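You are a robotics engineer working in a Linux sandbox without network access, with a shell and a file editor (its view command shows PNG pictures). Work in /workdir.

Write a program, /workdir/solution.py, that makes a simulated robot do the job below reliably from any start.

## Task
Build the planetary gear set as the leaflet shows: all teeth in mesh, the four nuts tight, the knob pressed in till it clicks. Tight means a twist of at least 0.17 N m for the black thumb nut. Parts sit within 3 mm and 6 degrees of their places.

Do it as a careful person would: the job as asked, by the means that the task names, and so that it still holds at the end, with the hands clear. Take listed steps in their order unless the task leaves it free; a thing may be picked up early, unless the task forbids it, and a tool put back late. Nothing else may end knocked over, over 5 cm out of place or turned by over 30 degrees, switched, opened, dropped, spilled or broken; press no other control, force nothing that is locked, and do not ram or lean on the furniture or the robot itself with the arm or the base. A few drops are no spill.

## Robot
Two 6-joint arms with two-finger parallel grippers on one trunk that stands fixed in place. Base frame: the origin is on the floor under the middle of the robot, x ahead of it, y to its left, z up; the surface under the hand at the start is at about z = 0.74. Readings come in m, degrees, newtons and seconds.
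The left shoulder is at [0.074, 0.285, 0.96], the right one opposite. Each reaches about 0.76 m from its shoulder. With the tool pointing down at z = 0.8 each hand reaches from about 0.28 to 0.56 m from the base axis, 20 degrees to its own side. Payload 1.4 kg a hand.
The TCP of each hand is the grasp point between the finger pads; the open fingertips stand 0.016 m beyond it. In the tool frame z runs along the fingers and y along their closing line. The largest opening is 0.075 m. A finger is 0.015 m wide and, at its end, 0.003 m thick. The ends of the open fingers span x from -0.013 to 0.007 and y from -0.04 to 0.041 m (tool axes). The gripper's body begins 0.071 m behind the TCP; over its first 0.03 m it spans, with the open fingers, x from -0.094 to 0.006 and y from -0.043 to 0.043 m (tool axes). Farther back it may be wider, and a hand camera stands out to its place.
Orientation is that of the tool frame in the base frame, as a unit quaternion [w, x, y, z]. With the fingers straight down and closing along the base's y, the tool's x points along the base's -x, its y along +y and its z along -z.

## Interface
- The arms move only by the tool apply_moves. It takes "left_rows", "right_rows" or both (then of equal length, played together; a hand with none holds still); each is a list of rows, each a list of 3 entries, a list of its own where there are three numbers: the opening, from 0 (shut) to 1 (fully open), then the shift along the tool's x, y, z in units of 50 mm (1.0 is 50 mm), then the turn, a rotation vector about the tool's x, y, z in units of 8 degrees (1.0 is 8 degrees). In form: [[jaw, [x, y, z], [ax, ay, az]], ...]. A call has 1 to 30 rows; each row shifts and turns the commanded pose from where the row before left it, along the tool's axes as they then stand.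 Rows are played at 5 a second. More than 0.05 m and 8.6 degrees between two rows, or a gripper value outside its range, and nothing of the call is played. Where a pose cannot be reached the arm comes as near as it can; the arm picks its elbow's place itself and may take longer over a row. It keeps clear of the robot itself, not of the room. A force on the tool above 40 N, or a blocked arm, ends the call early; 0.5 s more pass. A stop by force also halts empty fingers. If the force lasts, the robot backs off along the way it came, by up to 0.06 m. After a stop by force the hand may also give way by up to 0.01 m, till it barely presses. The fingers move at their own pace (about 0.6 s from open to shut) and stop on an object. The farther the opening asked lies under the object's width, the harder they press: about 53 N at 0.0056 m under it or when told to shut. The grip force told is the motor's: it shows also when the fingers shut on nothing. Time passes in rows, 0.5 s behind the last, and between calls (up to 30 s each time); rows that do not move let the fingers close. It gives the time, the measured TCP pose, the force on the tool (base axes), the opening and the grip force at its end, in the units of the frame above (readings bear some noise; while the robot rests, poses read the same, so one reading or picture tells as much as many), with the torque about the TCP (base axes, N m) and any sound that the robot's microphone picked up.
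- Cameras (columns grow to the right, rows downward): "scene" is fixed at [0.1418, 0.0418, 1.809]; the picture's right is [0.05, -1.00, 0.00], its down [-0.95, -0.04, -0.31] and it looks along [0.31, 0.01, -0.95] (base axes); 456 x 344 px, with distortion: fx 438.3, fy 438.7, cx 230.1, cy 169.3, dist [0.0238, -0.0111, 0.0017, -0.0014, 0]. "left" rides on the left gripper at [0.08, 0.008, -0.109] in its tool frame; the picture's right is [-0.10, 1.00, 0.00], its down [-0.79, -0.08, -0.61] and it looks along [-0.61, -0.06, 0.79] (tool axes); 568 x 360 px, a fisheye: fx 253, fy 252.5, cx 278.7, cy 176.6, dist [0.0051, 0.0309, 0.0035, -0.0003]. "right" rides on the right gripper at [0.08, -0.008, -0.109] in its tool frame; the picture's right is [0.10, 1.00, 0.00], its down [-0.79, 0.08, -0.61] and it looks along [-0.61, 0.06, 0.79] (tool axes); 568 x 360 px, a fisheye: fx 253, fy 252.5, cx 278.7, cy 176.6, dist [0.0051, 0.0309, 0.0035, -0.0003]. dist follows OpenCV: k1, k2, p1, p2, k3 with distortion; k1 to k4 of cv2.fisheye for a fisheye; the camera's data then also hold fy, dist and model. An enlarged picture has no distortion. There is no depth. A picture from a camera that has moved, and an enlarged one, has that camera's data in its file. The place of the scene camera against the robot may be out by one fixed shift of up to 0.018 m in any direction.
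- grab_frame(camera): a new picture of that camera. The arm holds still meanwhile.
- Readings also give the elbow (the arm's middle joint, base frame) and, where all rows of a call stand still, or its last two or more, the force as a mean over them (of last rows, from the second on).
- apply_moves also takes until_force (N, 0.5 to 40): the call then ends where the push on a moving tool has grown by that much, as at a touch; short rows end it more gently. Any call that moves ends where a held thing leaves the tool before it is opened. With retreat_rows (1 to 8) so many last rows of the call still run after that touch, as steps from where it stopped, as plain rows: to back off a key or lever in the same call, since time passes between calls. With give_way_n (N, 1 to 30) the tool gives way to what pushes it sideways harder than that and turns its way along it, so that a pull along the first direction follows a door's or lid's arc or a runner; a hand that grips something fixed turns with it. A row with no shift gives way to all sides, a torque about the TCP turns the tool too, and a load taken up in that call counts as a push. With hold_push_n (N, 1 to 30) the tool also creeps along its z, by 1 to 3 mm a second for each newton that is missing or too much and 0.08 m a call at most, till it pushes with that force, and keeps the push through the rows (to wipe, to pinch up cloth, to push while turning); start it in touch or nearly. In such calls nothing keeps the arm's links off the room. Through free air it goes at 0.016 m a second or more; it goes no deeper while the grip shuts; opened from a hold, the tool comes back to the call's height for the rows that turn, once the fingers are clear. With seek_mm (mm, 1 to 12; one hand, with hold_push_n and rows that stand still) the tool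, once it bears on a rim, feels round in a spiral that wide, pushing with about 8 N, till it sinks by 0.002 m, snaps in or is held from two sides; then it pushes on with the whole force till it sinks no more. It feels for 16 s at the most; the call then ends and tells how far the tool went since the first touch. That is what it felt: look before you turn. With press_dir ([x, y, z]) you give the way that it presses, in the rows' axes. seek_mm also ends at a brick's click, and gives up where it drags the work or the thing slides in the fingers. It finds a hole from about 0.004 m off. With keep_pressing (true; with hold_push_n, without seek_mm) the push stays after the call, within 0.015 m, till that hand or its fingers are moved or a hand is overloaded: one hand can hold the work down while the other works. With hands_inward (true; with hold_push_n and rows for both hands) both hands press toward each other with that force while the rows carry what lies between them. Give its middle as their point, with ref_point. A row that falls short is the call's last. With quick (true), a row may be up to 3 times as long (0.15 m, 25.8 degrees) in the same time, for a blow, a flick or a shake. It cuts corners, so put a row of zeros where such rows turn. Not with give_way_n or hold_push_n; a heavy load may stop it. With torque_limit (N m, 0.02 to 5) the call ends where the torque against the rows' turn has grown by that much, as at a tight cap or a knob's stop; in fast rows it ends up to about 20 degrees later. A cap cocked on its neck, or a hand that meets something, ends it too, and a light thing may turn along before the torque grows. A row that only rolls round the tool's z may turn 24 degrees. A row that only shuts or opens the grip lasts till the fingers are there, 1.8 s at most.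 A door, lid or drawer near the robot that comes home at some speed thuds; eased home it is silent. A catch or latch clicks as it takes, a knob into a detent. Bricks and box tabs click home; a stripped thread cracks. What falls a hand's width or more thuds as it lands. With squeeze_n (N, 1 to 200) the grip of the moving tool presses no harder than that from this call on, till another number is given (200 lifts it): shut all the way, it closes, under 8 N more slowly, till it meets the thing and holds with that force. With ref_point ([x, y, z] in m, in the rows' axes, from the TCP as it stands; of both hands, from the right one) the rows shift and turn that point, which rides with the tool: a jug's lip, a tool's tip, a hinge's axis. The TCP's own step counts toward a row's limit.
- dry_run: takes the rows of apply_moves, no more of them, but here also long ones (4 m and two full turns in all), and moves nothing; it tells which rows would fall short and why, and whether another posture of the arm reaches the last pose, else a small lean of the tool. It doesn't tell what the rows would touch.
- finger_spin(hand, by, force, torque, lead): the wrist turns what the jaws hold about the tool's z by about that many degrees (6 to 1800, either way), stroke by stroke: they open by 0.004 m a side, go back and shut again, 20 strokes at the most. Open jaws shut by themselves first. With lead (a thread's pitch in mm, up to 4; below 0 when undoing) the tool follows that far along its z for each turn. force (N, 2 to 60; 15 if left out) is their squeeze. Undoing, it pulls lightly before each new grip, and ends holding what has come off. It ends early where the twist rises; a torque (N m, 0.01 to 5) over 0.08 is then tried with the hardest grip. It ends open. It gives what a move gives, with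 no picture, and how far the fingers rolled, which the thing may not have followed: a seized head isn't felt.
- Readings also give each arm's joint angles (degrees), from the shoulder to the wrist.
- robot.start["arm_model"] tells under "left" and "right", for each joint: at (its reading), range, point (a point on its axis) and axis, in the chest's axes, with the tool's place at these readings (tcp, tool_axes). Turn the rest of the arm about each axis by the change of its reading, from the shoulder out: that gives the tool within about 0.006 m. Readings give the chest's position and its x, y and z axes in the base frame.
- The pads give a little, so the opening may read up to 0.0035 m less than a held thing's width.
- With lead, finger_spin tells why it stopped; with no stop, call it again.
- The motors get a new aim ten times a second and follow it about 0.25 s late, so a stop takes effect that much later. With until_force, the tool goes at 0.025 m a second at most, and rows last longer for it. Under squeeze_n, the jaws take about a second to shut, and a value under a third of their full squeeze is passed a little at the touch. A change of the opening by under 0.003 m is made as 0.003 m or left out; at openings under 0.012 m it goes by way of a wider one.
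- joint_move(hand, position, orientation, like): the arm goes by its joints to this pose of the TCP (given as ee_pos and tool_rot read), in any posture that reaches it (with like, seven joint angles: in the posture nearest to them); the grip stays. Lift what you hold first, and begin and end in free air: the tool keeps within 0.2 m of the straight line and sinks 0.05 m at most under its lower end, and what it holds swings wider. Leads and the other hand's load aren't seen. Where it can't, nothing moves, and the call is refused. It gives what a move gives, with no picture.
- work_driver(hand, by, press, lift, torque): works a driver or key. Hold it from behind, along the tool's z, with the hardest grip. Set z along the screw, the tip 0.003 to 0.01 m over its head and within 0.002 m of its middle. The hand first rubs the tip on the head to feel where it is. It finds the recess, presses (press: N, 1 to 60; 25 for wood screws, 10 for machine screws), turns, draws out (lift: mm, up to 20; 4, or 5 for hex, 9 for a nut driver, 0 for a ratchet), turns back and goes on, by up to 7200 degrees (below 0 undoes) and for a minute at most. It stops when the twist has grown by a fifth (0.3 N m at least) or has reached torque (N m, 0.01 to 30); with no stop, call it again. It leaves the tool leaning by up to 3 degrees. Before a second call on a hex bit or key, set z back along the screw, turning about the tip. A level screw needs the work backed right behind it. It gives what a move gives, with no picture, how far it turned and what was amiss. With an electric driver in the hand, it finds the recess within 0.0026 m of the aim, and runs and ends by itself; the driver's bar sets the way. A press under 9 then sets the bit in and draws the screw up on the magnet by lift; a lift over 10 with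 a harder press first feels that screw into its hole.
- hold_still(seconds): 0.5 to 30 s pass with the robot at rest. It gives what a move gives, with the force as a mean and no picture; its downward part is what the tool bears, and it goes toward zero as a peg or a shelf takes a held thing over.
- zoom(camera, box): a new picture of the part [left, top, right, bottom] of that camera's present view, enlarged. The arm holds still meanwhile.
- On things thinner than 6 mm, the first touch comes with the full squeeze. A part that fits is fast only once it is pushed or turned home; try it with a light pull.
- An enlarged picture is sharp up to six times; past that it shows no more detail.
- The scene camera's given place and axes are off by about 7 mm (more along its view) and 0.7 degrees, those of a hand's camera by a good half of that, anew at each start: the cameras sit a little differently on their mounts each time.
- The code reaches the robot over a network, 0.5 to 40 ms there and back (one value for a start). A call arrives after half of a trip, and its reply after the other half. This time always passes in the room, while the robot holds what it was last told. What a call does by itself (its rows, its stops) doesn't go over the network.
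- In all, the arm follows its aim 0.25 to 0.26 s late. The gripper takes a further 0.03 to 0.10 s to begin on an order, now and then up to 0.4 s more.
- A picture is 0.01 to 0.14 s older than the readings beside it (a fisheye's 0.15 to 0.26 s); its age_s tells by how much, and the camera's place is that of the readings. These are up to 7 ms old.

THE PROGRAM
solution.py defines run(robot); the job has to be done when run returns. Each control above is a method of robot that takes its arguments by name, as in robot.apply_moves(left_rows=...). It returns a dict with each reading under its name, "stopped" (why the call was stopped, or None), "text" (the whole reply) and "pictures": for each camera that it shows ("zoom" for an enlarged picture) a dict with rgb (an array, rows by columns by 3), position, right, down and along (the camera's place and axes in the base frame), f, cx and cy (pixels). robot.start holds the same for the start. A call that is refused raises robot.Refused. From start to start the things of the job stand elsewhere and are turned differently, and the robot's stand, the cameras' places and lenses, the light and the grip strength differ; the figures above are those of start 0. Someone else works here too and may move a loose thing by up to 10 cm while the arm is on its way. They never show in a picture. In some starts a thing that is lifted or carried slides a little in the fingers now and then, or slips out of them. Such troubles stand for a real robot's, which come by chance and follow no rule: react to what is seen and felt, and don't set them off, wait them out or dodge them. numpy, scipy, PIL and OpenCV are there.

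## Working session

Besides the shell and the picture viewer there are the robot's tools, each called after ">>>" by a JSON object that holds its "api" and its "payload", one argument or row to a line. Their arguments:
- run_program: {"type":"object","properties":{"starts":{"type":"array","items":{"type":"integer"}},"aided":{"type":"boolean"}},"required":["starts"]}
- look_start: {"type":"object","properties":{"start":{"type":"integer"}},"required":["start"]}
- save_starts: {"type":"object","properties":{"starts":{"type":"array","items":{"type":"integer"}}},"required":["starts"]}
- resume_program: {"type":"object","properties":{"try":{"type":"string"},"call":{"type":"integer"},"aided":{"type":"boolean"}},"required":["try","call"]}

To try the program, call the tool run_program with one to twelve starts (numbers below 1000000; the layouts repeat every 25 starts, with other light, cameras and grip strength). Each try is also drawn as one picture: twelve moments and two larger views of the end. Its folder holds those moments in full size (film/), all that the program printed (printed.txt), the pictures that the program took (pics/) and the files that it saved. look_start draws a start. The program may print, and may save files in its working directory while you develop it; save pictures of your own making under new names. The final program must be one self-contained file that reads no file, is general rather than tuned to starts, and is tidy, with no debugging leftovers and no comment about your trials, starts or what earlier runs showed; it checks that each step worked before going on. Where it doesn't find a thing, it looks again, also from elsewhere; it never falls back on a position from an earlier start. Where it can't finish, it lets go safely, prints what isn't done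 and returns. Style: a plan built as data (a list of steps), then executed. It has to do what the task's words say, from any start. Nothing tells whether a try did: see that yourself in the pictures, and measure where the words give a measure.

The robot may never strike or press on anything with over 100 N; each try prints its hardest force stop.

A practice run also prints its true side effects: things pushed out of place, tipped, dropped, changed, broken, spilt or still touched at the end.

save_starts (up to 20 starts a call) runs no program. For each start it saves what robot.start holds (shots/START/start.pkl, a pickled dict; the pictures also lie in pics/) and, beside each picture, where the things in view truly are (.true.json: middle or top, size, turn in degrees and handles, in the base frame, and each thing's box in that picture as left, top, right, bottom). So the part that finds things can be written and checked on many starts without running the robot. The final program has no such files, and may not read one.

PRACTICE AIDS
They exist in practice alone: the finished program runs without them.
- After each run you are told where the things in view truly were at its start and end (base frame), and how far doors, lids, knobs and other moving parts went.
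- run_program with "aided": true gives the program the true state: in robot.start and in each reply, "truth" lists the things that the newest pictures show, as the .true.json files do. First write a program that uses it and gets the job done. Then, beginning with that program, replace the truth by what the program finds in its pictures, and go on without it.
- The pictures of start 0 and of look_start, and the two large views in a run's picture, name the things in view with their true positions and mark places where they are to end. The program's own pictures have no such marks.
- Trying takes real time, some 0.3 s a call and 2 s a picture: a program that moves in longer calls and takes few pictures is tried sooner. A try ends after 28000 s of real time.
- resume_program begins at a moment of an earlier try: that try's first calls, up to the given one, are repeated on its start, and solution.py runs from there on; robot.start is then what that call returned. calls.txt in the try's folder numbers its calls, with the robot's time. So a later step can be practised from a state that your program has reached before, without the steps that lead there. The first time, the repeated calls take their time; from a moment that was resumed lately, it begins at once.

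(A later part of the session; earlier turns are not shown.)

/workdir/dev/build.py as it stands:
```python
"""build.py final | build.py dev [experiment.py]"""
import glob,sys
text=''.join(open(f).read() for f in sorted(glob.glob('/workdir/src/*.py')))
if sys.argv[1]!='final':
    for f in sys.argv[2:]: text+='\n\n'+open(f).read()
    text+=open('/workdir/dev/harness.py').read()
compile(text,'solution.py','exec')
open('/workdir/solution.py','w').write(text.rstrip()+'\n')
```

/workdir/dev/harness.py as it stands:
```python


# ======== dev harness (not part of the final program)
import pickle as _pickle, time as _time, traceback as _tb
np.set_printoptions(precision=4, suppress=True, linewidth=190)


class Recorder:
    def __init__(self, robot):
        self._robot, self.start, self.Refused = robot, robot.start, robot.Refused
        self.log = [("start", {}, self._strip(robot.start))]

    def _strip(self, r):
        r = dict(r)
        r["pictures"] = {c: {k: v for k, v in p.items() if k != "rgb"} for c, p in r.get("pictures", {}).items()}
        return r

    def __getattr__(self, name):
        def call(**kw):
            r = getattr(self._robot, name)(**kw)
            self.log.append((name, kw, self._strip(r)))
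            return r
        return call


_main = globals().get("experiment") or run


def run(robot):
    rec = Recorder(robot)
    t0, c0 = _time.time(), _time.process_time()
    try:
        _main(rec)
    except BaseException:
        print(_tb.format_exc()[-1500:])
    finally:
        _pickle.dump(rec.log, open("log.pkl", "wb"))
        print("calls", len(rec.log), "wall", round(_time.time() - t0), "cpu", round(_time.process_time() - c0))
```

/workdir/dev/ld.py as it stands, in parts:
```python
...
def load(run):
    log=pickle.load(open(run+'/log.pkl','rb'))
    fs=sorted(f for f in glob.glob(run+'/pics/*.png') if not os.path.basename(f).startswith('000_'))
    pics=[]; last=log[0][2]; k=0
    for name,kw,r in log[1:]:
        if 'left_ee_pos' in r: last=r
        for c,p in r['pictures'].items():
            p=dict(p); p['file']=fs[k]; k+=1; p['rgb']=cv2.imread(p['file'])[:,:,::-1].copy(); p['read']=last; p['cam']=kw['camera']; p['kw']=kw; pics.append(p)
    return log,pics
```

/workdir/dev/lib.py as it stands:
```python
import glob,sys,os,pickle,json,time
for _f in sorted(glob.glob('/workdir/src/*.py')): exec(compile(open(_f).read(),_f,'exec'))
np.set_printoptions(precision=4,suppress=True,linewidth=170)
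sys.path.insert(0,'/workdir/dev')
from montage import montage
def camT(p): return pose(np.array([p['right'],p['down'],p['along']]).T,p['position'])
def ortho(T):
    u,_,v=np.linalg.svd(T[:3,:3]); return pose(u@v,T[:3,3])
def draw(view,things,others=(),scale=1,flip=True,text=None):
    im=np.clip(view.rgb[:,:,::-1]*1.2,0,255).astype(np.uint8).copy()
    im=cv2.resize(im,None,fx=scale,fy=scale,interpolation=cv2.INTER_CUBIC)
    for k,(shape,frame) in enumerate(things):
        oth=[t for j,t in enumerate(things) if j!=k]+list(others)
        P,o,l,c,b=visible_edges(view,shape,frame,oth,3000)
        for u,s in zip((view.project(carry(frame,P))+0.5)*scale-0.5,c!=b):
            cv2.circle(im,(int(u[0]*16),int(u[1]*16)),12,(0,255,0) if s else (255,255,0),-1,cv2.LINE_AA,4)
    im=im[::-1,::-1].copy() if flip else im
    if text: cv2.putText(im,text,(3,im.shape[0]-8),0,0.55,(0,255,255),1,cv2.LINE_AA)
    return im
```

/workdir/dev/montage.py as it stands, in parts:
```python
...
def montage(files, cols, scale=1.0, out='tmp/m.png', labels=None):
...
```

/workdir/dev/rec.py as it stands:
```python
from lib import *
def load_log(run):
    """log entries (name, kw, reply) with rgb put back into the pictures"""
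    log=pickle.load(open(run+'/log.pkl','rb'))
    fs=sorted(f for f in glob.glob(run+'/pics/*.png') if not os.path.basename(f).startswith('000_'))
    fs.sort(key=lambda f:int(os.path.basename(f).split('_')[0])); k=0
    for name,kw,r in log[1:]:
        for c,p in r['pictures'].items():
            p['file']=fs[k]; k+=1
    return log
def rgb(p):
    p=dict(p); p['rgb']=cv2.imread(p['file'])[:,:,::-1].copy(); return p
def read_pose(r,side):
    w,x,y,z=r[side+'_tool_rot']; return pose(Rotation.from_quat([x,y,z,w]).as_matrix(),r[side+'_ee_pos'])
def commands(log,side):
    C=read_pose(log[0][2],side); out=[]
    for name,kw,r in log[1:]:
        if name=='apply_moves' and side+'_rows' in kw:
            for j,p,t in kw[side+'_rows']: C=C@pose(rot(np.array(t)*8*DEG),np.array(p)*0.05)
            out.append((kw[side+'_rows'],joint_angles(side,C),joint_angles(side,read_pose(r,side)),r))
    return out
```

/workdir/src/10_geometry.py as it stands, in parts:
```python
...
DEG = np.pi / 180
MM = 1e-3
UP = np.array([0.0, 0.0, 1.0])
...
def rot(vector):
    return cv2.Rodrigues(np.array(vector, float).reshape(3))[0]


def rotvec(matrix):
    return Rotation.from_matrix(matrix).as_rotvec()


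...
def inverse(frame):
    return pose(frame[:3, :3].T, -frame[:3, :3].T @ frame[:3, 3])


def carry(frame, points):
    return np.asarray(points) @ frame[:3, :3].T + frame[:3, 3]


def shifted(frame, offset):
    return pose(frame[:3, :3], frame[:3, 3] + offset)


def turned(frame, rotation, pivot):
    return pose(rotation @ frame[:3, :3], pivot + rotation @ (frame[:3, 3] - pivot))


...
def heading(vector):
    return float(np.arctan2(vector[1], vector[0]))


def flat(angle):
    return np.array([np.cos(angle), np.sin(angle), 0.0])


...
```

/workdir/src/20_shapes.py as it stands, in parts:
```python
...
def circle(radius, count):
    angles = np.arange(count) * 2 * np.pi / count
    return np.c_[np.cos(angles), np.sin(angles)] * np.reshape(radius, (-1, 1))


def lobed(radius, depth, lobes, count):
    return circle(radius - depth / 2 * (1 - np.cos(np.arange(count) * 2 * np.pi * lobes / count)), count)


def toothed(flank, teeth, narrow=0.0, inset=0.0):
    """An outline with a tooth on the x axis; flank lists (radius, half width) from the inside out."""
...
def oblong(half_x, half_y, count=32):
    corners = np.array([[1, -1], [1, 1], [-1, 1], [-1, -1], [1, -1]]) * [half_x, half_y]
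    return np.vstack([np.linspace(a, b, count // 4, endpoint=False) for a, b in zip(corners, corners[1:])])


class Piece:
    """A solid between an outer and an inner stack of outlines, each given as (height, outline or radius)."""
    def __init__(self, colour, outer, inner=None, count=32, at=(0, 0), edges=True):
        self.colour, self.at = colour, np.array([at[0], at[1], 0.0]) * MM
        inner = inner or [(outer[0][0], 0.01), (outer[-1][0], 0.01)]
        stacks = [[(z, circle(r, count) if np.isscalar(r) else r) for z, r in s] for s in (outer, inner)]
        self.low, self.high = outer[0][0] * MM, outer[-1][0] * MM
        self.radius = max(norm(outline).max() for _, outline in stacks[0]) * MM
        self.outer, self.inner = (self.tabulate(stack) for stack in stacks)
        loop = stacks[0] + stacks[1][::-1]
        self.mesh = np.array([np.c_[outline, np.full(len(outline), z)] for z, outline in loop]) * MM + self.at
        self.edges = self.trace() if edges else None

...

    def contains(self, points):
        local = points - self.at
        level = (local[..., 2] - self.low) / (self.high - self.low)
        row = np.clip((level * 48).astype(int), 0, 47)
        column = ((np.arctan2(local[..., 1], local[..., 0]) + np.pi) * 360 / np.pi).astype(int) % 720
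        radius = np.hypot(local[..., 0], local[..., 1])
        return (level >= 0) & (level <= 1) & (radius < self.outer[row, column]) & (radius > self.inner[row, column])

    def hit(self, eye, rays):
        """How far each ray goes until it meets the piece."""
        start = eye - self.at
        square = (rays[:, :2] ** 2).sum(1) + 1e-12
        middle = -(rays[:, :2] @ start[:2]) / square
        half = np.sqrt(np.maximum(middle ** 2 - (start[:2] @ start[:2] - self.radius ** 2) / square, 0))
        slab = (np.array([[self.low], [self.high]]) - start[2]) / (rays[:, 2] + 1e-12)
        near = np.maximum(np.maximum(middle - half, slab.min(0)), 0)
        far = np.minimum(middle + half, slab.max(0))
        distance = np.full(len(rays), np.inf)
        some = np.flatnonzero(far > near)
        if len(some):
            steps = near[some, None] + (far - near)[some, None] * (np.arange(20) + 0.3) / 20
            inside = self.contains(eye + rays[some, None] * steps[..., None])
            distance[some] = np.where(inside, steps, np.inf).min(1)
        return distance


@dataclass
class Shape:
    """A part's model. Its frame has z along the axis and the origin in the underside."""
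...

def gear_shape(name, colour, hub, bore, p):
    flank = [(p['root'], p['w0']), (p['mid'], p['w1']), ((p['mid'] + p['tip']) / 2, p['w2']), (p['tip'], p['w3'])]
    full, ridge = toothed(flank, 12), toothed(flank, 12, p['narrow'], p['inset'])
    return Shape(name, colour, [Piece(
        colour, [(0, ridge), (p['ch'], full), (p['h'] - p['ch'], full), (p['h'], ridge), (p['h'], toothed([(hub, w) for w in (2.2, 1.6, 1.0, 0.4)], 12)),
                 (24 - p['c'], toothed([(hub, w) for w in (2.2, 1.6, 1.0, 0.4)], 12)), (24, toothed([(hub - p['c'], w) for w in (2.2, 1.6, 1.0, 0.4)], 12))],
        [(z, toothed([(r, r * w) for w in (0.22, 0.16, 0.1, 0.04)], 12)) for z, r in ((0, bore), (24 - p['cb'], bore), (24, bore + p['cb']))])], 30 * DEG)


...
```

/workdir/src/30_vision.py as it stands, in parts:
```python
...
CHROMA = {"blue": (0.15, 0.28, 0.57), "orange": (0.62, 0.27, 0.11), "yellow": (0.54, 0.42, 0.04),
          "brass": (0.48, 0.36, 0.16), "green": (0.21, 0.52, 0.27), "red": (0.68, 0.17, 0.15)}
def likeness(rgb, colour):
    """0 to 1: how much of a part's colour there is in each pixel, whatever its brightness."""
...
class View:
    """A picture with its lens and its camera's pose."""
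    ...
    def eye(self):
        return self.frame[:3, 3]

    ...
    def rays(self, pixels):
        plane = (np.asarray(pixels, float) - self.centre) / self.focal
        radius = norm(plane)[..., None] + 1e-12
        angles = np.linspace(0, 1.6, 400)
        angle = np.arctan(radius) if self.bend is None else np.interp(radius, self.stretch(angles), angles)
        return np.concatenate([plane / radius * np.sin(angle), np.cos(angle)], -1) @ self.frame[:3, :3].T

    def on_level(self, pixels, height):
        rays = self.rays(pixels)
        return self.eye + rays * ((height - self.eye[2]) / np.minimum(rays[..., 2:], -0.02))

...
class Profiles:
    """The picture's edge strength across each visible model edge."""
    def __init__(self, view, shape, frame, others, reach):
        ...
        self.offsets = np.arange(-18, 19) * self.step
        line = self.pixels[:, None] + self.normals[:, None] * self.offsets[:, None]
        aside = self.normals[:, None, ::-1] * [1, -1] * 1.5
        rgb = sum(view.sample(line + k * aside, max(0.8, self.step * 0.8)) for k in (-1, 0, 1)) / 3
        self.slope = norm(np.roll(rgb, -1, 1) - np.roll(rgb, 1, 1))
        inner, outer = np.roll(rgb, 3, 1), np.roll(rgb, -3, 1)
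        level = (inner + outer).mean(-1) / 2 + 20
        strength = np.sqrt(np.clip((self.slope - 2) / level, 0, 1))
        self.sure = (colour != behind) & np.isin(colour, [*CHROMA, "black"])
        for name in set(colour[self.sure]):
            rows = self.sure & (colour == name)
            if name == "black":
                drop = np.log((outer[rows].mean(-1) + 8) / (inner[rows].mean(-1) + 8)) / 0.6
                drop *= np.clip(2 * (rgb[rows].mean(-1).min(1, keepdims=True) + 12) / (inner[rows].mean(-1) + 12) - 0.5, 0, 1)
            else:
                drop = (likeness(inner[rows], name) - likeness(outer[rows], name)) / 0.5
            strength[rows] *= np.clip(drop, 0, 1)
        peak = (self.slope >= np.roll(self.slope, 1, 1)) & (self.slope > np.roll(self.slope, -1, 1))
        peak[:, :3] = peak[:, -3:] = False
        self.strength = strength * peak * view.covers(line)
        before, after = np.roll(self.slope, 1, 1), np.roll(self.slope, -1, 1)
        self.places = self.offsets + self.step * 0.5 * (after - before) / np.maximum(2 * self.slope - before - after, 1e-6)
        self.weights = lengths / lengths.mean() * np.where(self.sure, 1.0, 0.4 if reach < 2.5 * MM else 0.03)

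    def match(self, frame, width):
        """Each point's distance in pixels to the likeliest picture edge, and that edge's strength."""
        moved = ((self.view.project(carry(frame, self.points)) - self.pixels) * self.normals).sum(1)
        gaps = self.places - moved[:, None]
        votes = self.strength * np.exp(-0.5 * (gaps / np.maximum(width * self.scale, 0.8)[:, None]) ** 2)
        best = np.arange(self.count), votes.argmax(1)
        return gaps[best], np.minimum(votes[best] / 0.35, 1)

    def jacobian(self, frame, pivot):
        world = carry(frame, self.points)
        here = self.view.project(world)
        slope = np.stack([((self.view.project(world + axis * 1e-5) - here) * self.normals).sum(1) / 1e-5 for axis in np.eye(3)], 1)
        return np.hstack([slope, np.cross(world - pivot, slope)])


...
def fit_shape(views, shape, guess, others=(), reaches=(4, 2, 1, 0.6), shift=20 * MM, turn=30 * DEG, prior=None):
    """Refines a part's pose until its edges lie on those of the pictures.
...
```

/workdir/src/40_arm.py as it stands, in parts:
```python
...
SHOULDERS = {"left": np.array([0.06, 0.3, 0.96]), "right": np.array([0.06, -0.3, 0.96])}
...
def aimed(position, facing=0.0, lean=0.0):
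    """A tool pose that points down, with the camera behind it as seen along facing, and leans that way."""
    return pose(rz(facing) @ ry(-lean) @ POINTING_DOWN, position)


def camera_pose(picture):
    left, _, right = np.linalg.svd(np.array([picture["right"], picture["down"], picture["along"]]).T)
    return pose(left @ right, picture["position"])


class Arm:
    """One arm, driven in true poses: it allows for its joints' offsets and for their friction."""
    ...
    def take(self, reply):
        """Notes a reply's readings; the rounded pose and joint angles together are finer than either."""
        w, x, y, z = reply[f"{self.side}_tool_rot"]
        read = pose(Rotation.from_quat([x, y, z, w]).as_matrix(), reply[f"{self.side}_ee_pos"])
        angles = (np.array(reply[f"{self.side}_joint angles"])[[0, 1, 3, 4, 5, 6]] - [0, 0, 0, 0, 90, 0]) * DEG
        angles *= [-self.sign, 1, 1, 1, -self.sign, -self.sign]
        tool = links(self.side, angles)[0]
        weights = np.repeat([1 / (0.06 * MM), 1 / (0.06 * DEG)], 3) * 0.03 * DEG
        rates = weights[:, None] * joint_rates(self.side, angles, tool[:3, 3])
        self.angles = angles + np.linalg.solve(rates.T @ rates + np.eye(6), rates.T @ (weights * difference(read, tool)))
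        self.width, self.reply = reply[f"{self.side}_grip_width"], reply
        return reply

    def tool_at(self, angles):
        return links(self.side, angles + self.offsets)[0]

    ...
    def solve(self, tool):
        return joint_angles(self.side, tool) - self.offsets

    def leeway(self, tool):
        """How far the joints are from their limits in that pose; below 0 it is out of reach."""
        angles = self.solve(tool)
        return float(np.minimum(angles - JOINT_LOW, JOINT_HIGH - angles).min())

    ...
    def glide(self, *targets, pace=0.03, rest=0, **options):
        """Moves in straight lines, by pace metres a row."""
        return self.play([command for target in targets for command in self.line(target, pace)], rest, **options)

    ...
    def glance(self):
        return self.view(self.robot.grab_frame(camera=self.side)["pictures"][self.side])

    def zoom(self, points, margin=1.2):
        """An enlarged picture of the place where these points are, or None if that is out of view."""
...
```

View /workdir/tmp/m.png

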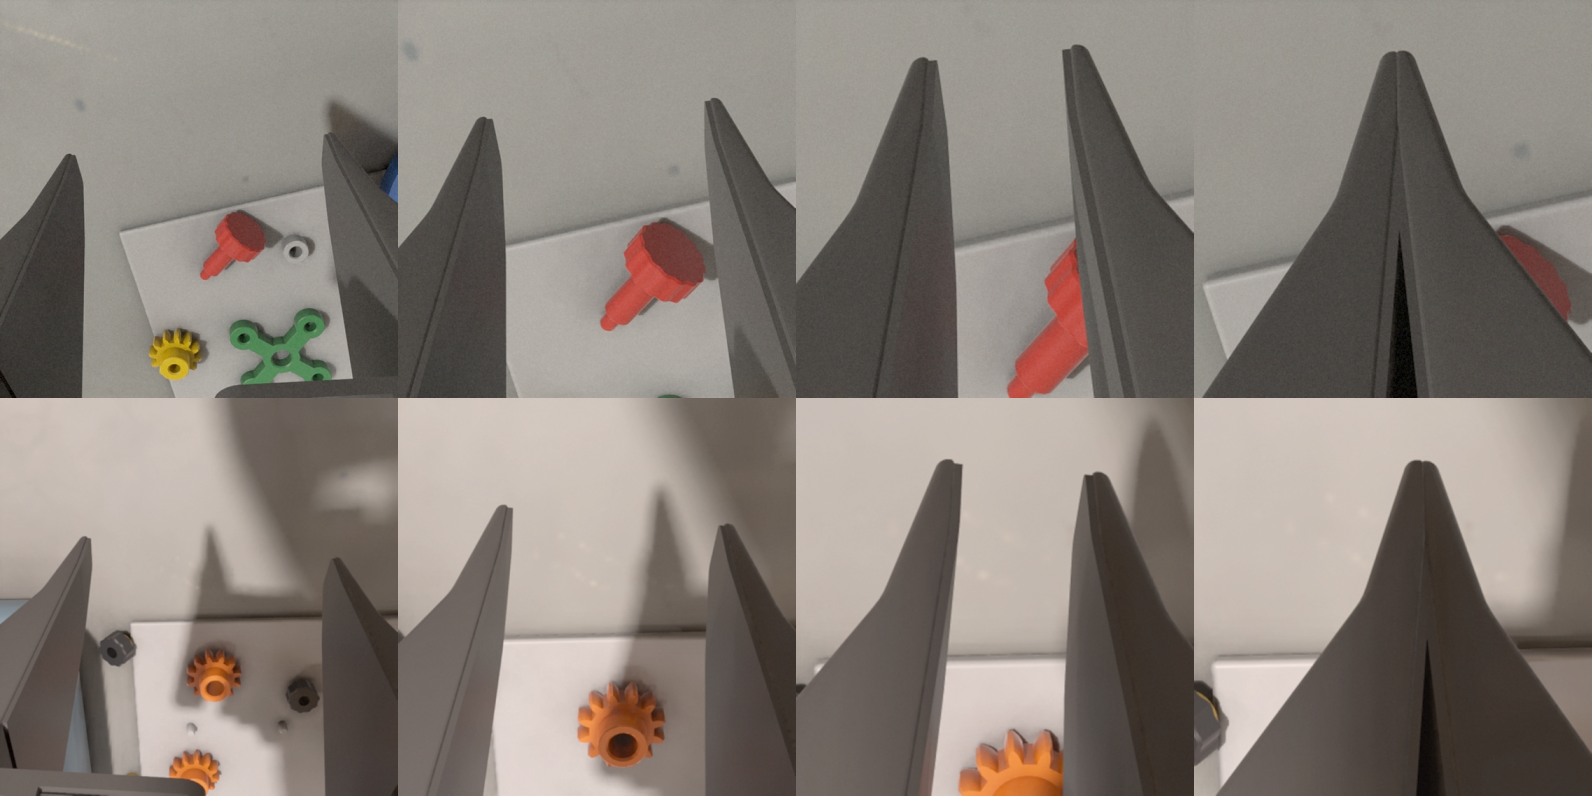

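```bash
cd /workdir && cat >> src/20_shapes.py <<'EOF'

FINGER = dict(s=[0, 1.5, 10, 22, 45, 72], front=[4, 5.2, 5.6, 6, 6, 6], back=[-4.5, -6, -11, -19, -38, -80], thick=[1.8, 2.6, 3.8, 5.2, 13, 24])


def finger_shape(width):
    """Both fingers in the tool's frame."""
    pieces = []
    for side in (1, -1):
        stack = [(16 - s, oblong((front - back) / 2, thick / 2, 48) + [(front + back) / 2, side * (thick / 2 - 0.9)])
                 for s, front, back, thick in zip(*FINGER.values())][::-1]
        for part, edges in ((stack[:2], False), (stack[1:3], True), (stack[2:], True)):
            pieces.append(Piece("dark", part, count=48, at=(0, side * (width / MM / 2 + 0.9)), edges=edges))
    shape = Shape("fingers", "dark", pieces)
    shape.middle = UP * 16 * MM
    return shape


EOF
python - <<'EOF'
s=open('/workdir/src/30_vision.py').read()
s=s.replace('''np.isin(colour, [*CHROMA, "black"])''','''np.isin(colour, [*CHROMA, "black", "dark"])''')
s=s.replace('''            else:
                drop = (likeness(inner''','''            elif name == "dark":
                drop = np.log((outer[rows].mean(-1) + 8) / (inner[rows].mean(-1) + 8)) / 0.3
            else:
                drop = (likeness(inner''')
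open('/workdir/src/30_vision.py','w').write(s)
EOF
cat > dev/t_finger.py <<'EOF'
from rec import *
from scipy.optimize import least_squares
items=[]
for k in range(4):
    log=load_log(f'/workdir/runs/009_start{k}'); last=log[0][2]
    for n,kw,r in log[1:]:
        if 'left_ee_pos' in r: last=r
        if n=='zoom':
            side=kw['camera']; p=rgb(r['pictures']['zoom']); M=inverse(read_pose(last,side))@camera_pose(p)
            items.append(dict(cam=(k,side),v=View(p,M),w=last[side+'_grip_width'],F=np.eye(4)))
def fitall(reaches):
    for it in items:
        f=fit_shape([it['v']],finger_shape(it['w']),it['F'],reaches=reaches,shift=6*MM,turn=0.5*DEG,prior=np.eye(4)); it['F']=f.frame; it['s']=f.score
fitall((9,6,4,2,1,0.6))
cams=sorted(set(it['cam'] for it in items))
keys=[('front',i) for i in (0,2,3,4)]+[('back',i) for i in range(5)]+[('thick',i) for i in range(5)]+[('s',3)]
def model_points(w):
    return [p.mesh for p in finger_shape(w).pieces]
for rnd,reach in enumerate((2,1.5,1,0.7,0.5,0.5)):
    # linearise: residual gaps vs camera pose and model parameters
    rows=[];rhs=[]
    for it in items:
        sh=finger_shape(it['w']); e=Profiles(it['v'],sh,it['F'],(),reach*MM); g,vt=e.match(it['F'],reach*MM*0.4)
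        J=e.jacobian(it['F'],carry(it['F'],sh.middle)); P=e.points/MM
        s=16-P[:,2]; yy=np.abs(P[:,1])-it['w']/MM/2
        fr,bk,th=(np.interp(s,FINGER['s'],FINGER[n]) for n in('front','back','thick'))
        u=(P[:,0]-bk)/(fr-bk); v=yy/th
        A=np.zeros((len(P),6*len(cams)+len(keys))); c=cams.index(it['cam']); A[:,6*c:6*c+6]=J
        for q,(n,i) in enumerate(keys):
            hat=np.interp(s,FINGER['s'],np.eye(6)[i])
            A[:,6*len(cams)+q]=MM*hat*dict(front=u*J[:,0],back=(1-u)*J[:,0],thick=v*np.sign(P[:,1])*J[:,1],s=-J[:,2])[n]
        cur=np.r_[carry(it['F'],sh.middle)-sh.middle,rotvec(it['F'][:3,:3])]
        w=np.sqrt(e.weights*vt*e.sure)/np.maximum(e.scale*0.3*MM,0.8)
        rows.append(A*w[:,None]); rhs.append((g+J@cur)*w)
    A=np.vstack(rows); b=np.concatenate(rhs)
    pri=np.r_[np.tile(np.r_[[1/0.005]*3,[1/(0.1*DEG)]*3],len(cams)),np.ones(len(keys))/0.3]
    x=np.linalg.solve(A.T@A+np.diag(pri**2),A.T@b)
    for q,(n,i) in enumerate(keys): FINGER[n][i]=round(FINGER[n][i]+x[6*len(cams)+q],2)
    for it in items:
        c=x[6*cams.index(it['cam']):][:6]; it['F']=shifted(turned(np.eye(4),rot(c[3:]),UP*16*MM),c[:3])
    print(rnd,np.std(A@x-b).round(2),{k:[float(a) for a in v] for k,v in FINGER.items()})
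X=x[:48].reshape(8,6); print(np.c_[X[:,:3]/MM,X[:,3:]/DEG].round(2)); print('mean',(X[:,:3].mean(0)/MM).round(2),(X[:,3:].mean(0)/DEG).round(2))
ref={id(it):it['F'] for it in items}
for it in items: it['F']=np.eye(4)
fitall((9,6,4,2,1,0.6))
for w in range(4): print(items[w]['w'],'err',np.array([(carry(it['F'],UP*0.016)-carry(ref[id(it)],UP*0.016))/MM for it in items[w::4]]).round(1).tolist(),np.round([it['s'] for it in items[w::4]],2))
montage([draw(it['v'],[(finger_shape(it['w']),it['F'])]) for it in items[0:4]+items[12:16]],4,0.7,'/workdir/tmp/m.png')
EOF
cd dev && OMP_NUM_THREADS=1 OPENBLAS_NUM_THREADS=1 python t_finger.py
```

```text
0 1.48 {'s': [0.0, 1.5, 10.0, 21.06, 45.0, 72.0], 'front': [3.85, 5.2, 6.4, 5.94, 4.7, 6.0], 'back': [-4.22, -6.25, -13.4, -22.9, -38.44, -80.0], 'thick': [1.8, 2.33, 3.64, 5.38, 13.05, 24.0]}
1 0.69 {'s': [0.0, 1.5, 10.0, 21.21, 45.0, 72.0], 'front': [3.6, 5.2, 6.16, 5.79, 4.79, 6.0], 'back': [-4.34, -7.17, -15.26, -23.16, -38.46, -80.0], 'thick': [1.8, 2.28, 3.53, 5.3, 12.99, 24.0]}
2 0.54 {'s': [0.0, 1.5, 10.0, 21.19, 45.0, 72.0], 'front': [3.45, 5.2, 6.1, 5.77, 4.67, 6.0], 'back': [-4.6, -7.61, -15.75, -23.08, -38.66, -80.0], 'thick': [1.8, 2.3, 3.54, 5.27, 13.07, 24.0]}
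3 0.4 {'s': [0.0, 1.5, 10.0, 21.06, 45.0, 72.0], 'front': [3.41, 5.2, 6.02, 5.8, 4.47, 6.0], 'back': [-4.84, -7.69, -15.8, -22.95, -38.65, -80.0], 'thick': [1.8, 2.41, 3.58, 5.22, 13.21, 24.0]}
4 0.3 {'s': [0.0, 1.5, 10.0, 20.92, 45.0, 72.0], 'front': [3.41, 5.2, 5.82, 5.84, 4.2, 6.0], 'back': [-5.0, -7.65, -15.72, -22.92, -38.69, -80.0], 'thick': [1.8, 2.51, 3.68, 5.17, 13.39, 24.0]}
5 0.29 {'s': [0.0, 1.5, 10.0, 20.75, 45.0, 72.0], 'front': [3.42, 5.2, 5.63, 5.87, 3.96, 6.0], 'back': [-5.13, -7.63, -15.68, -22.83, -38.69, -80.0], 'thick': [1.8, 2.56, 3.8, 5.12, 13.54, 24.0]}
[[ -2.16   0.53   0.34   0.05   0.03  -0.05]
 [ -0.07   1.1   -5.84  -0.02   0.     0.09]
 [  7.92   0.76 -13.28   0.38   0.03  -0.33]
 [ -6.01   3.47   2.51  -0.38  -0.08  -0.04]
 [ -3.52   1.64   1.02   0.11  -0.03  -0.21]
 [ -1.86  -1.8   -3.88   0.05   0.    -0.28]
 [  2.07  -1.16   1.87  -0.08   0.05   0.19]
 [ -1.86   0.08   1.48  -0.2    0.02   0.45]]
mean [-0.69  0.58 -1.97] [-0.01  0.   -0.02]
0.075 err [[-0.1, -0.0, 0.1], [-0.2, -0.1, 0.1], [-8.5, -5.9, 15.6], [-0.1, 0.1, 0.1], [-0.3, 0.1, -0.1], [-0.1, 0.2, 0.0], [-0.1, -0.0, 0.2], [-0.2, -0.1, 0.1]] [0.79 0.69 0.45 0.71 0.64 0.72 0.72 0.82]
0.04 err [[0.3, 0.1, -0.2], [0.1, -0.1, 0.3], [-0.3, -0.0, 0.8], [-0.3, -0.1, 0.5], [0.5, 0.0, -0.6], [0.5, -0.1, -0.6], [0.3, 0.1, -0.6], [0.4, 0.0, -0.6]] [0.78 0.54 0.82 0.72 0.77 0.62 0.79 0.61]
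0.0151 err [[-0.0, 0.0, 0.0], [0.4, 0.0, -0.1], [0.6, 0.1, -0.1], [2.7, -0.4, -4.2], [1.1, 0.1, -0.9], [0.8, -0.2, -0.5], [0.8, 0.3, -1.3], [1.1, -0.1, -1.2]] [0.78 0.79 0.72 0.76 0.74 0.74 0.79 0.72]
0.0 err [[-2.1, -0.0, 0.1], [-5.2, 0.4, 5.3], [-9.1, -0.7, 11.9], [0.5, -0.3, -3.6], [-1.0, 0.3, -1.5], [-3.6, 0.2, 3.0], [-1.8, 0.0, 0.3], [-1.3, 0.1, -0.4]] [0.6  0.59 0.55 0.54 0.57 0.58 0.57 0.56]
```

View /workdir/tmp/m.png

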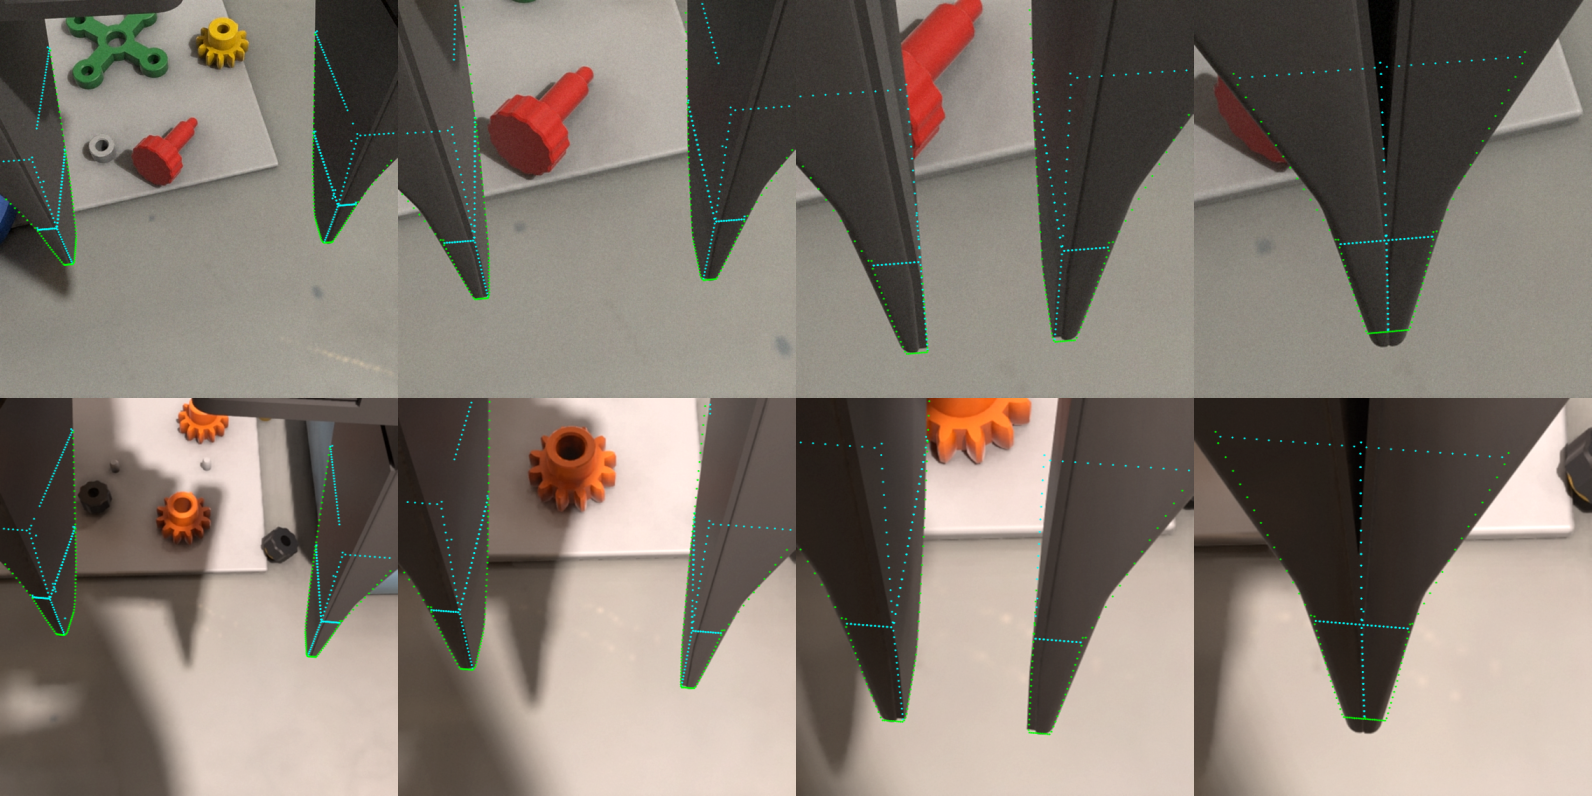

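```bash
cd /workdir && python - <<'EOF'
s=open('/workdir/src/20_shapes.py').read()
a=s.index("FINGER = dict("); b=s.index("\n",a)
s=s[:a]+"FINGER = dict(s=[0, 1.5, 11, 26, 45, 72], front=[3.4, 5.2, 5.7, 6, 6, 6], back=[-5, -7.6, -16, -26, -38.7, -80], thick=[1.8, 2.5, 3.9, 6, 14, 24])"+s[b:]
open('/workdir/src/20_shapes.py','w').write(s)
s=open('/workdir/dev/t_finger.py').read()
s=s.replace('''def fitall(reaches):
    for it in items:
        f=fit_shape([it['v']],finger_shape(it['w']),it['F'],reaches=reaches,shift=6*MM,turn=0.5*DEG,prior=np.eye(4)); it['F']=f.frame; it['s']=f.score''','''def fitall(reaches):
    for n,it in enumerate(items):
        sh=finger_shape(it['w'])
        G=[shifted(np.eye(4),it['v'].frame[:3,2]*d) for d in (-0.014,0,0.014)] if n%4==0 else [items[n-n%4]['F']]
        f=max((fit_shape([it['v']],sh,g,reaches=reaches if n%4==0 else (2,1,0.6),shift=10*MM if n%4==0 else 2*MM,turn=0.4*DEG) for g in G),key=lambda f:f.score); it['F']=f.frame; it['s']=f.score''')
s=s.replace("enumerate((2,1.5,1,0.7,0.5,0.5))","enumerate((2,1.5,1,1,0.7,0.7,0.5,0.5,0.5,0.5))").replace("+[('s',3)]","+[('s',3),('s',2)]").replace("[1/(0.1*DEG)]*3","[1/(0.25*DEG)]*3").replace("[1/0.005]*3","[1/0.008]*3").replace("np.ones(len(keys))/0.3","np.ones(len(keys))/0.5")
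s=s.replace("    print(rnd,","    if rnd>7: print(rnd,")
open('/workdir/dev/t_finger.py','w').write(s)
EOF
cd dev && OMP_NUM_THREADS=1 OPENBLAS_NUM_THREADS=1 python t_finger.py
```

```text
8 0.28 {'s': [0.0, 1.5, 9.05, 26.15, 45.0, 72.0], 'front': [3.53, 5.2, 4.73, 6.3, 4.62, 6.0], 'back': [-6.38, -7.62, -15.12, -26.42, -38.79, -80.0], 'thick': [1.8, 2.56, 4.2, 5.94, 13.53, 24.0]}
9 0.27 {'s': [0.0, 1.5, 9.12, 25.97, 45.0, 72.0], 'front': [3.53, 5.2, 4.29, 6.28, 4.66, 6.0], 'back': [-6.28, -7.63, -15.17, -26.3, -38.8, -80.0], 'thick': [1.8, 2.56, 4.53, 5.92, 13.49, 24.0]}
[[ -2.12   0.53   0.31   0.12  -0.03  -0.01]
 [ -0.01   1.11  -5.89  -0.07   0.01   0.1 ]
 [  7.98   0.73 -13.33   0.54   0.06  -0.33]
 [ -6.13   3.47   2.67  -0.74  -0.46  -0.27]
 [ -3.53   1.58   0.97  -0.01  -0.22  -0.45]
 [ -1.77  -1.85  -4.06   0.     0.19  -0.47]
 [  2.17  -1.13   1.74  -0.1    0.19   0.31]
 [ -1.79   0.13   1.44  -0.16   0.06   0.65]]
mean [-0.65  0.57 -2.02] [-0.05 -0.02 -0.06]
0.075 err [[-0.0, -0.0, 0.2], [-0.1, -0.1, 0.1], [0.1, -0.0, 0.0], [0.1, 0.2, -0.2], [-0.2, 0.1, -0.1], [-0.1, 0.2, 0.1], [-0.1, -0.1, 0.2], [-0.2, -0.1, 0.0]] [0.8  0.69 0.66 0.73 0.66 0.73 0.72 0.84]
0.04 err [[0.2, 0.1, -0.2], [0.1, -0.1, 0.1], [-0.3, -0.0, 0.7], [-0.1, -0.1, 0.3], [0.6, 0.1, -0.6], [0.3, -0.1, -0.5], [0.2, 0.0, -0.6], [0.2, 0.0, -0.4]] [0.82 0.55 0.84 0.77 0.82 0.66 0.81 0.62]
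0.0151 err [[-0.2, 0.0, 0.2], [0.1, 0.1, 0.3], [0.7, 0.1, -1.0], [1.4, -0.1, -1.9], [0.8, 0.2, -0.5], [0.5, -0.1, 0.2], [0.2, 0.1, -0.1], [0.4, 0.0, -0.1]] [0.86 0.84 0.83 0.76 0.8  0.77 0.83 0.76]
0.0 err [[-1.5, -0.1, 0.1], [-1.1, -0.2, -0.2], [-1.1, -0.1, 0.2], [-0.8, -0.1, -0.4], [-0.8, 0.2, -0.3], [-0.9, -0.1, 0.0], [-1.3, -0.1, 0.4], [-0.9, 0.1, -0.1]] [0.53 0.5  0.48 0.48 0.45 0.48 0.52 0.47]
```

```bash
cd /workdir && cp src/20_shapes.py dev/old_shapes.py && python - <<'EOF'
s=open('/workdir/src/20_shapes.py').read()
s=s[:s.index("def gear_shape(")]
s=s.replace('''    def contains(self, points):
        local = points - self.at
        level = (local[..., 2] - self.low) / (self.high - self.low)
        row = np.clip((level * 48).astype(int), 0, 47)
        column = ((np.arctan2(local[..., 1], local[..., 0]) + np.pi) * 360 / np.pi).astype(int) % 720
        radius = np.hypot(local[..., 0], local[..., 1])
        return (level >= 0) & (level <= 1) & (radius < self.outer[row, column]) & (radius > self.inner[row, column])
''','''    def gap(self, points):
        """About how far each point is from the piece; below 0 it is inside."""
        local = points - self.at
        row = np.clip(((local[..., 2] - self.low) / (self.high - self.low) * 48).astype(int), 0, 47)
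        column = ((np.arctan2(local[..., 1], local[..., 0]) + np.pi) * 360 / np.pi).astype(int) % 720
        radius = np.hypot(local[..., 0], local[..., 1])
        return np.maximum(np.maximum(radius - self.outer[row, column], self.inner[row, column] - radius),
                          np.maximum(self.low - local[..., 2], local[..., 2] - self.high))
''').replace("inside = self.contains(eye + rays[some, None] * steps[..., None])","inside = self.gap(eye + rays[some, None] * steps[..., None]) < 0")
s=s.replace("inner = inner or [(outer[0][0], 0.01), (outer[-1][0], 0.01)]","solid, inner = inner is None, inner or [(outer[0][0], 0.01), (outer[-1][0], 0.01)]")
s=s.replace("        loop = stacks[0] + stacks[1][::-1]\n","        self.inner -= solid\n        loop = stacks[0] + stacks[1][::-1]\n")
s=s.replace("@dataclass\nclass Shape:","@dataclass(eq=False)\nclass Shape:")
s+='''def post(low, high, radius, foot=0.0, head=0.0):
    """A round stack of outlines whose radius is less by foot and by head at its ends."""
    stack = [(low, radius - foot), (low + abs(foot), radius), (high - abs(head), radius), (high, radius - head)]
    return list(dict.fromkeys(stack))


def fluted(low, high, radius, depth, lobes, bevel):
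    full, end = lobed(radius, depth, lobes, 6 * lobes), lobed(radius - bevel, depth, lobes, 6 * lobes)
    return [(low, end), (low + bevel, full), (high - bevel, full), (high, end)]


def gear_shape(name, colour, bore):
    flank = [(14.75, 1.9), (17.37, 2.3), (18.9, 1.7), (20.4, 0.87)]
    full, ridge = toothed(flank, 12), toothed(flank, 12, 0.4, 0.95)
    hole = toothed([(bore, bore * share) for share in (0.22, 0.16, 0.1, 0.04)], 12)
    return Shape(name, colour, [Piece(colour, [(0, ridge), (1.95, full), (10.05, full), (12, ridge)], [(0, hole), (12, hole)]),
                                Piece(colour, post(12, 24, 11, 0, 0.6), post(12, 24, bore, 0, -1), 48)], 30 * DEG)


def ring_shape():
    """The ring has a gap between two teeth on its x axis."""
    full, ridge = toothed([(51.5, 3.4), (57.0, 0.85)], 36), toothed([(52.4, 4.0), (57.0, 1.45)], 36)
    wall = [(z, toothed([(r, r * 0.0654), (r, r * 0.0218)], 36)) for z, r in post(0, 16, 66, 0.5, 0.5)]
    return Shape("ring", "blue", [Piece("blue", wall, [(0, ridge), (1.9, full), (14.1, full), (16, ridge)])], 10 * DEG)


def bridge_shape():
    spots = [36 * flat(k * np.pi / 2)[:2] for k in range(4)]
    eyes = [Piece("green", post(0, 10, 11, 0.6, 0.6), post(0, 10, 4.5, 0, -1), at=spot) for spot in spots]
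    arms = [Piece("green", [(0, oblong(*size)), (10, oblong(*size))], at=spot * 0.55)
            for spot, size in zip(spots, [(8, 6.4), (6.4, 8)] * 2)]
    return Shape("bridge", "green", [Piece("green", post(0, 10, 14.5, 0.6, 0.6), post(0, 10, 7.5, 0, -1))] + eyes + arms, 90 * DEG)


def base_shape():
    plate = [(0, oblong(75, 75, 64)), (10, oblong(75, 75, 64)), (11, oblong(74, 74, 64))]
    studs = [Piece("steel", post(11, 59, 4, 0, 1.2), count=24, at=36 * flat((k + 0.5) * np.pi / 2)[:2]) for k in range(4)]
    return Shape("base", "black", [Piece("grey", plate, count=64), Piece("black", post(11, 14.4, 71.7), post(11, 14.4, 66.5), 120),
                                   Piece("steel", post(11, 22.4, 4, 0, 1.2), count=24)] + studs, 90 * DEG)


def finger_shape(width):
    """Both fingers in the tool's frame."""
    sections = [(-56, 5, -80, 24), (-29, 4.7, -38.8, 13.5), (-10, 6.2, -26.3, 5.9), (7, 5.3, -15.2, 3.9),
                (14.5, 5.2, -7.6, 2.55), (16, 3.5, -6.3, 1.8)]
    pieces = []
    for side in (1, -1):
        stack = [(z, oblong((front - back) / 2, thick / 2, 48) + [(front + back) / 2, side * (thick / 2 - 0.9)])
                 for z, front, back, thick in sections]
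        for part, edges in ((stack[:2], False), (stack[1:3], True), (stack[2:], True)):
            pieces.append(Piece("dark", part, count=48, at=(0, side * (width / MM / 2 + 0.9)), edges=edges))
    shape = Shape("fingers", "dark", pieces)
    shape.middle = UP * 16 * MM
    return shape


BASE, RING, BRIDGE = base_shape(), ring_shape(), bridge_shape()
PLANET, SUN = gear_shape("planet", "orange", 6.4), gear_shape("sun", "yellow", 4.37)
BUSHING = Shape("bushing", "brass", [Piece("brass", post(0, 26, 6, 0.6, 0.6), post(0, 26, 4.2, -0.5, -0.5), 40)])
NUT = Shape("nut", "black", [Piece("black", fluted(3.8, 15, 12, 1.07, 10, 1.05), post(3.8, 15, 4.4), 60),
                             Piece("brass", post(0, 3.8, 7.4), post(0, 3.8, 4.4))], 36 * DEG)
KNOB = Shape("knob", "red", [Piece("red", fluted(38.2, 52.7, 16, 0.9, 14, 1.5), count=84),
                             Piece("red", post(0, 9.3, 3.55, 1.2) + post(9.3, 38.2, 6.45, 0.9))], 2 * np.pi / 14)


'''
open('/workdir/src/20_shapes.py','w').write(s)
EOF
cat > exp/e2.py <<'EOF'
def pose_for(arm,X,P,facing,lean0=0,zmin=0.83):
    for lean in np.arange(lean0,55,5)*DEG:
        T=aimed([0,0,0],facing,lean); T=shifted(T,X-T[:3,:3]@P)
        if T[2,3]<zmin: T=shifted(T,-T[:3,2]*(zmin-T[2,3])/-T[2,2])
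        if arm.leeway(T)>0: return T
def hop(arm,T,z):
    A=arm.goal; z=max(z,A[2,3],T[2,3])
    a,b=(arm.solve(shifted(F,UP*(z-F[2,3]))) for F in (A,T))
    n=int(np.abs(a-b).max()/(12*DEG))+1
    mids=[arm.tool_at(a+(b-a)*k/n) for k in range(n+1)]
    arm.glide(*[shifted(F,UP*(z-F[2,3])) for F in mids],T,pace=0.036,rest=2)
def experiment(robot):
    truth=robot.start['truth']; truth=truth['things'] if isinstance(truth,dict) else truth
    arms={s:Arm(robot,s) for s in SHOULDERS}; tags=[]
    def tag(*a): tags.append((len(robot.log)-1,)+a)
    park={s:aimed([0.28,0.39*a.sign,0.98]) for s,a in arms.items()}
    for s,a in arms.items(): a.glide(park[s])
    B=np.array([t for t in truth if t['name']=='gear base'][0]['centre']); B[2]=0.755
    for s,a in arms.items():
        hop(a,aimed([0.30,0.22*a.sign,0.93],0,-15*DEG),0.93)
        a.zoom(carry(a.tool,[[0,0.05,0.016],[0,-0.05,0.016],[0,0,-0.03]]),1.15); tag('fingers',s)
        red=[]
        for x,y,lean in ((0.44,0.48,10),(0.47,0.33,20),(0.43,0.18,8),(0.44,0.03,20)):
            y=y if s=='left' else 0.08-y
            hop(a,aimed([x,y,0.93],heading(np.array([x,y,0])-SHOULDERS[s])*0.5,lean*DEG),0.93)
            v=a.glance(); tag('survey',s)
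            m=(likeness(cv2.GaussianBlur(v.rgb,(0,0),1),'red')>0.55).astype(np.uint8)
            n,l,st,c=cv2.connectedComponentsWithStats(m)
            for k in range(1,n):
                X=v.on_level(c[k],0.76)
                if 0.35<X[0]<0.66 and -0.1<X[1]<0.65 and st[k,4]>150: red.append((st[k,4],X.tolist()))
        az=heading(B-SHOULDERS[s])
        for da,lean in ((-70,20),(-35,-10),(0,30),(0,-10),(35,10),(70,0)):
            T=pose_for(a,B,np.array([0.02,0,0.12]),az+da*DEG,lean,0.85)
            if T is None or T[0,3]>0.58: continue
            hop(a,T,0.86); a.zoom(B+np.c_[circle(0.1,8),np.zeros(8)],1.05); tag('base',s)
        items=[(t['name'],np.array(t['centre'])) for t in truth if t['name']!='gear base' and (t['centre'][1]>B[1])==(s=='left')]
        if s=='left' and red: items.append(('knob',np.array(max(red)[1])))
        for name,X in sorted(items,key=lambda i:abs(i[1][1]-B[1])):
            size=dict(ring=0.08,cros=0.058,knob=0.045).get(name[:4],0.032)
            P=np.array([0.02,0,0.10]) if size>0.05 else np.array([0.0,0,0.07])
            az=heading(X-SHOULDERS[s])
            for da in (0,-45*a.sign):
                T=pose_for(a,X,P,az+da*DEG,0,0.865 if X[1]<B[1]-0.33 else 0.82)
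                if T is None: continue
                hop(a,T,0.84); a.zoom(X+size*np.r_[np.eye(3),-np.eye(3)],1.0); tag(name,s,X.tolist())
        hop(a,park[s],0.9)
    _pickle.dump((truth,tags),open('tags.pkl','wb'))
EOF
python dev/build.py dev exp/e2.py
cd dev && python -c "
from lib import *
for s in (BASE,RING,BRIDGE,PLANET,BUSHING,NUT,KNOB): print(s.name,s.height,s.radius,len(s.points))
montage([f'/workdir/shots/{k}/pics/000_left.png' for k in range(25)],5,0.55,'/workdir/tmp/m.png',list(range(25)))"
```

```text
base 0.059000000000000004 0.10606601717798213 115
ring 0.016 0.06600000000000002 264
bridge 0.01 0.047 232
planet 0.024 0.0204 344
bushing 0.026000000000000002 0.006000000000000001 96
nut 0.015 0.012000000000000002 250
knob 0.052700000000000004 0.016 155
```

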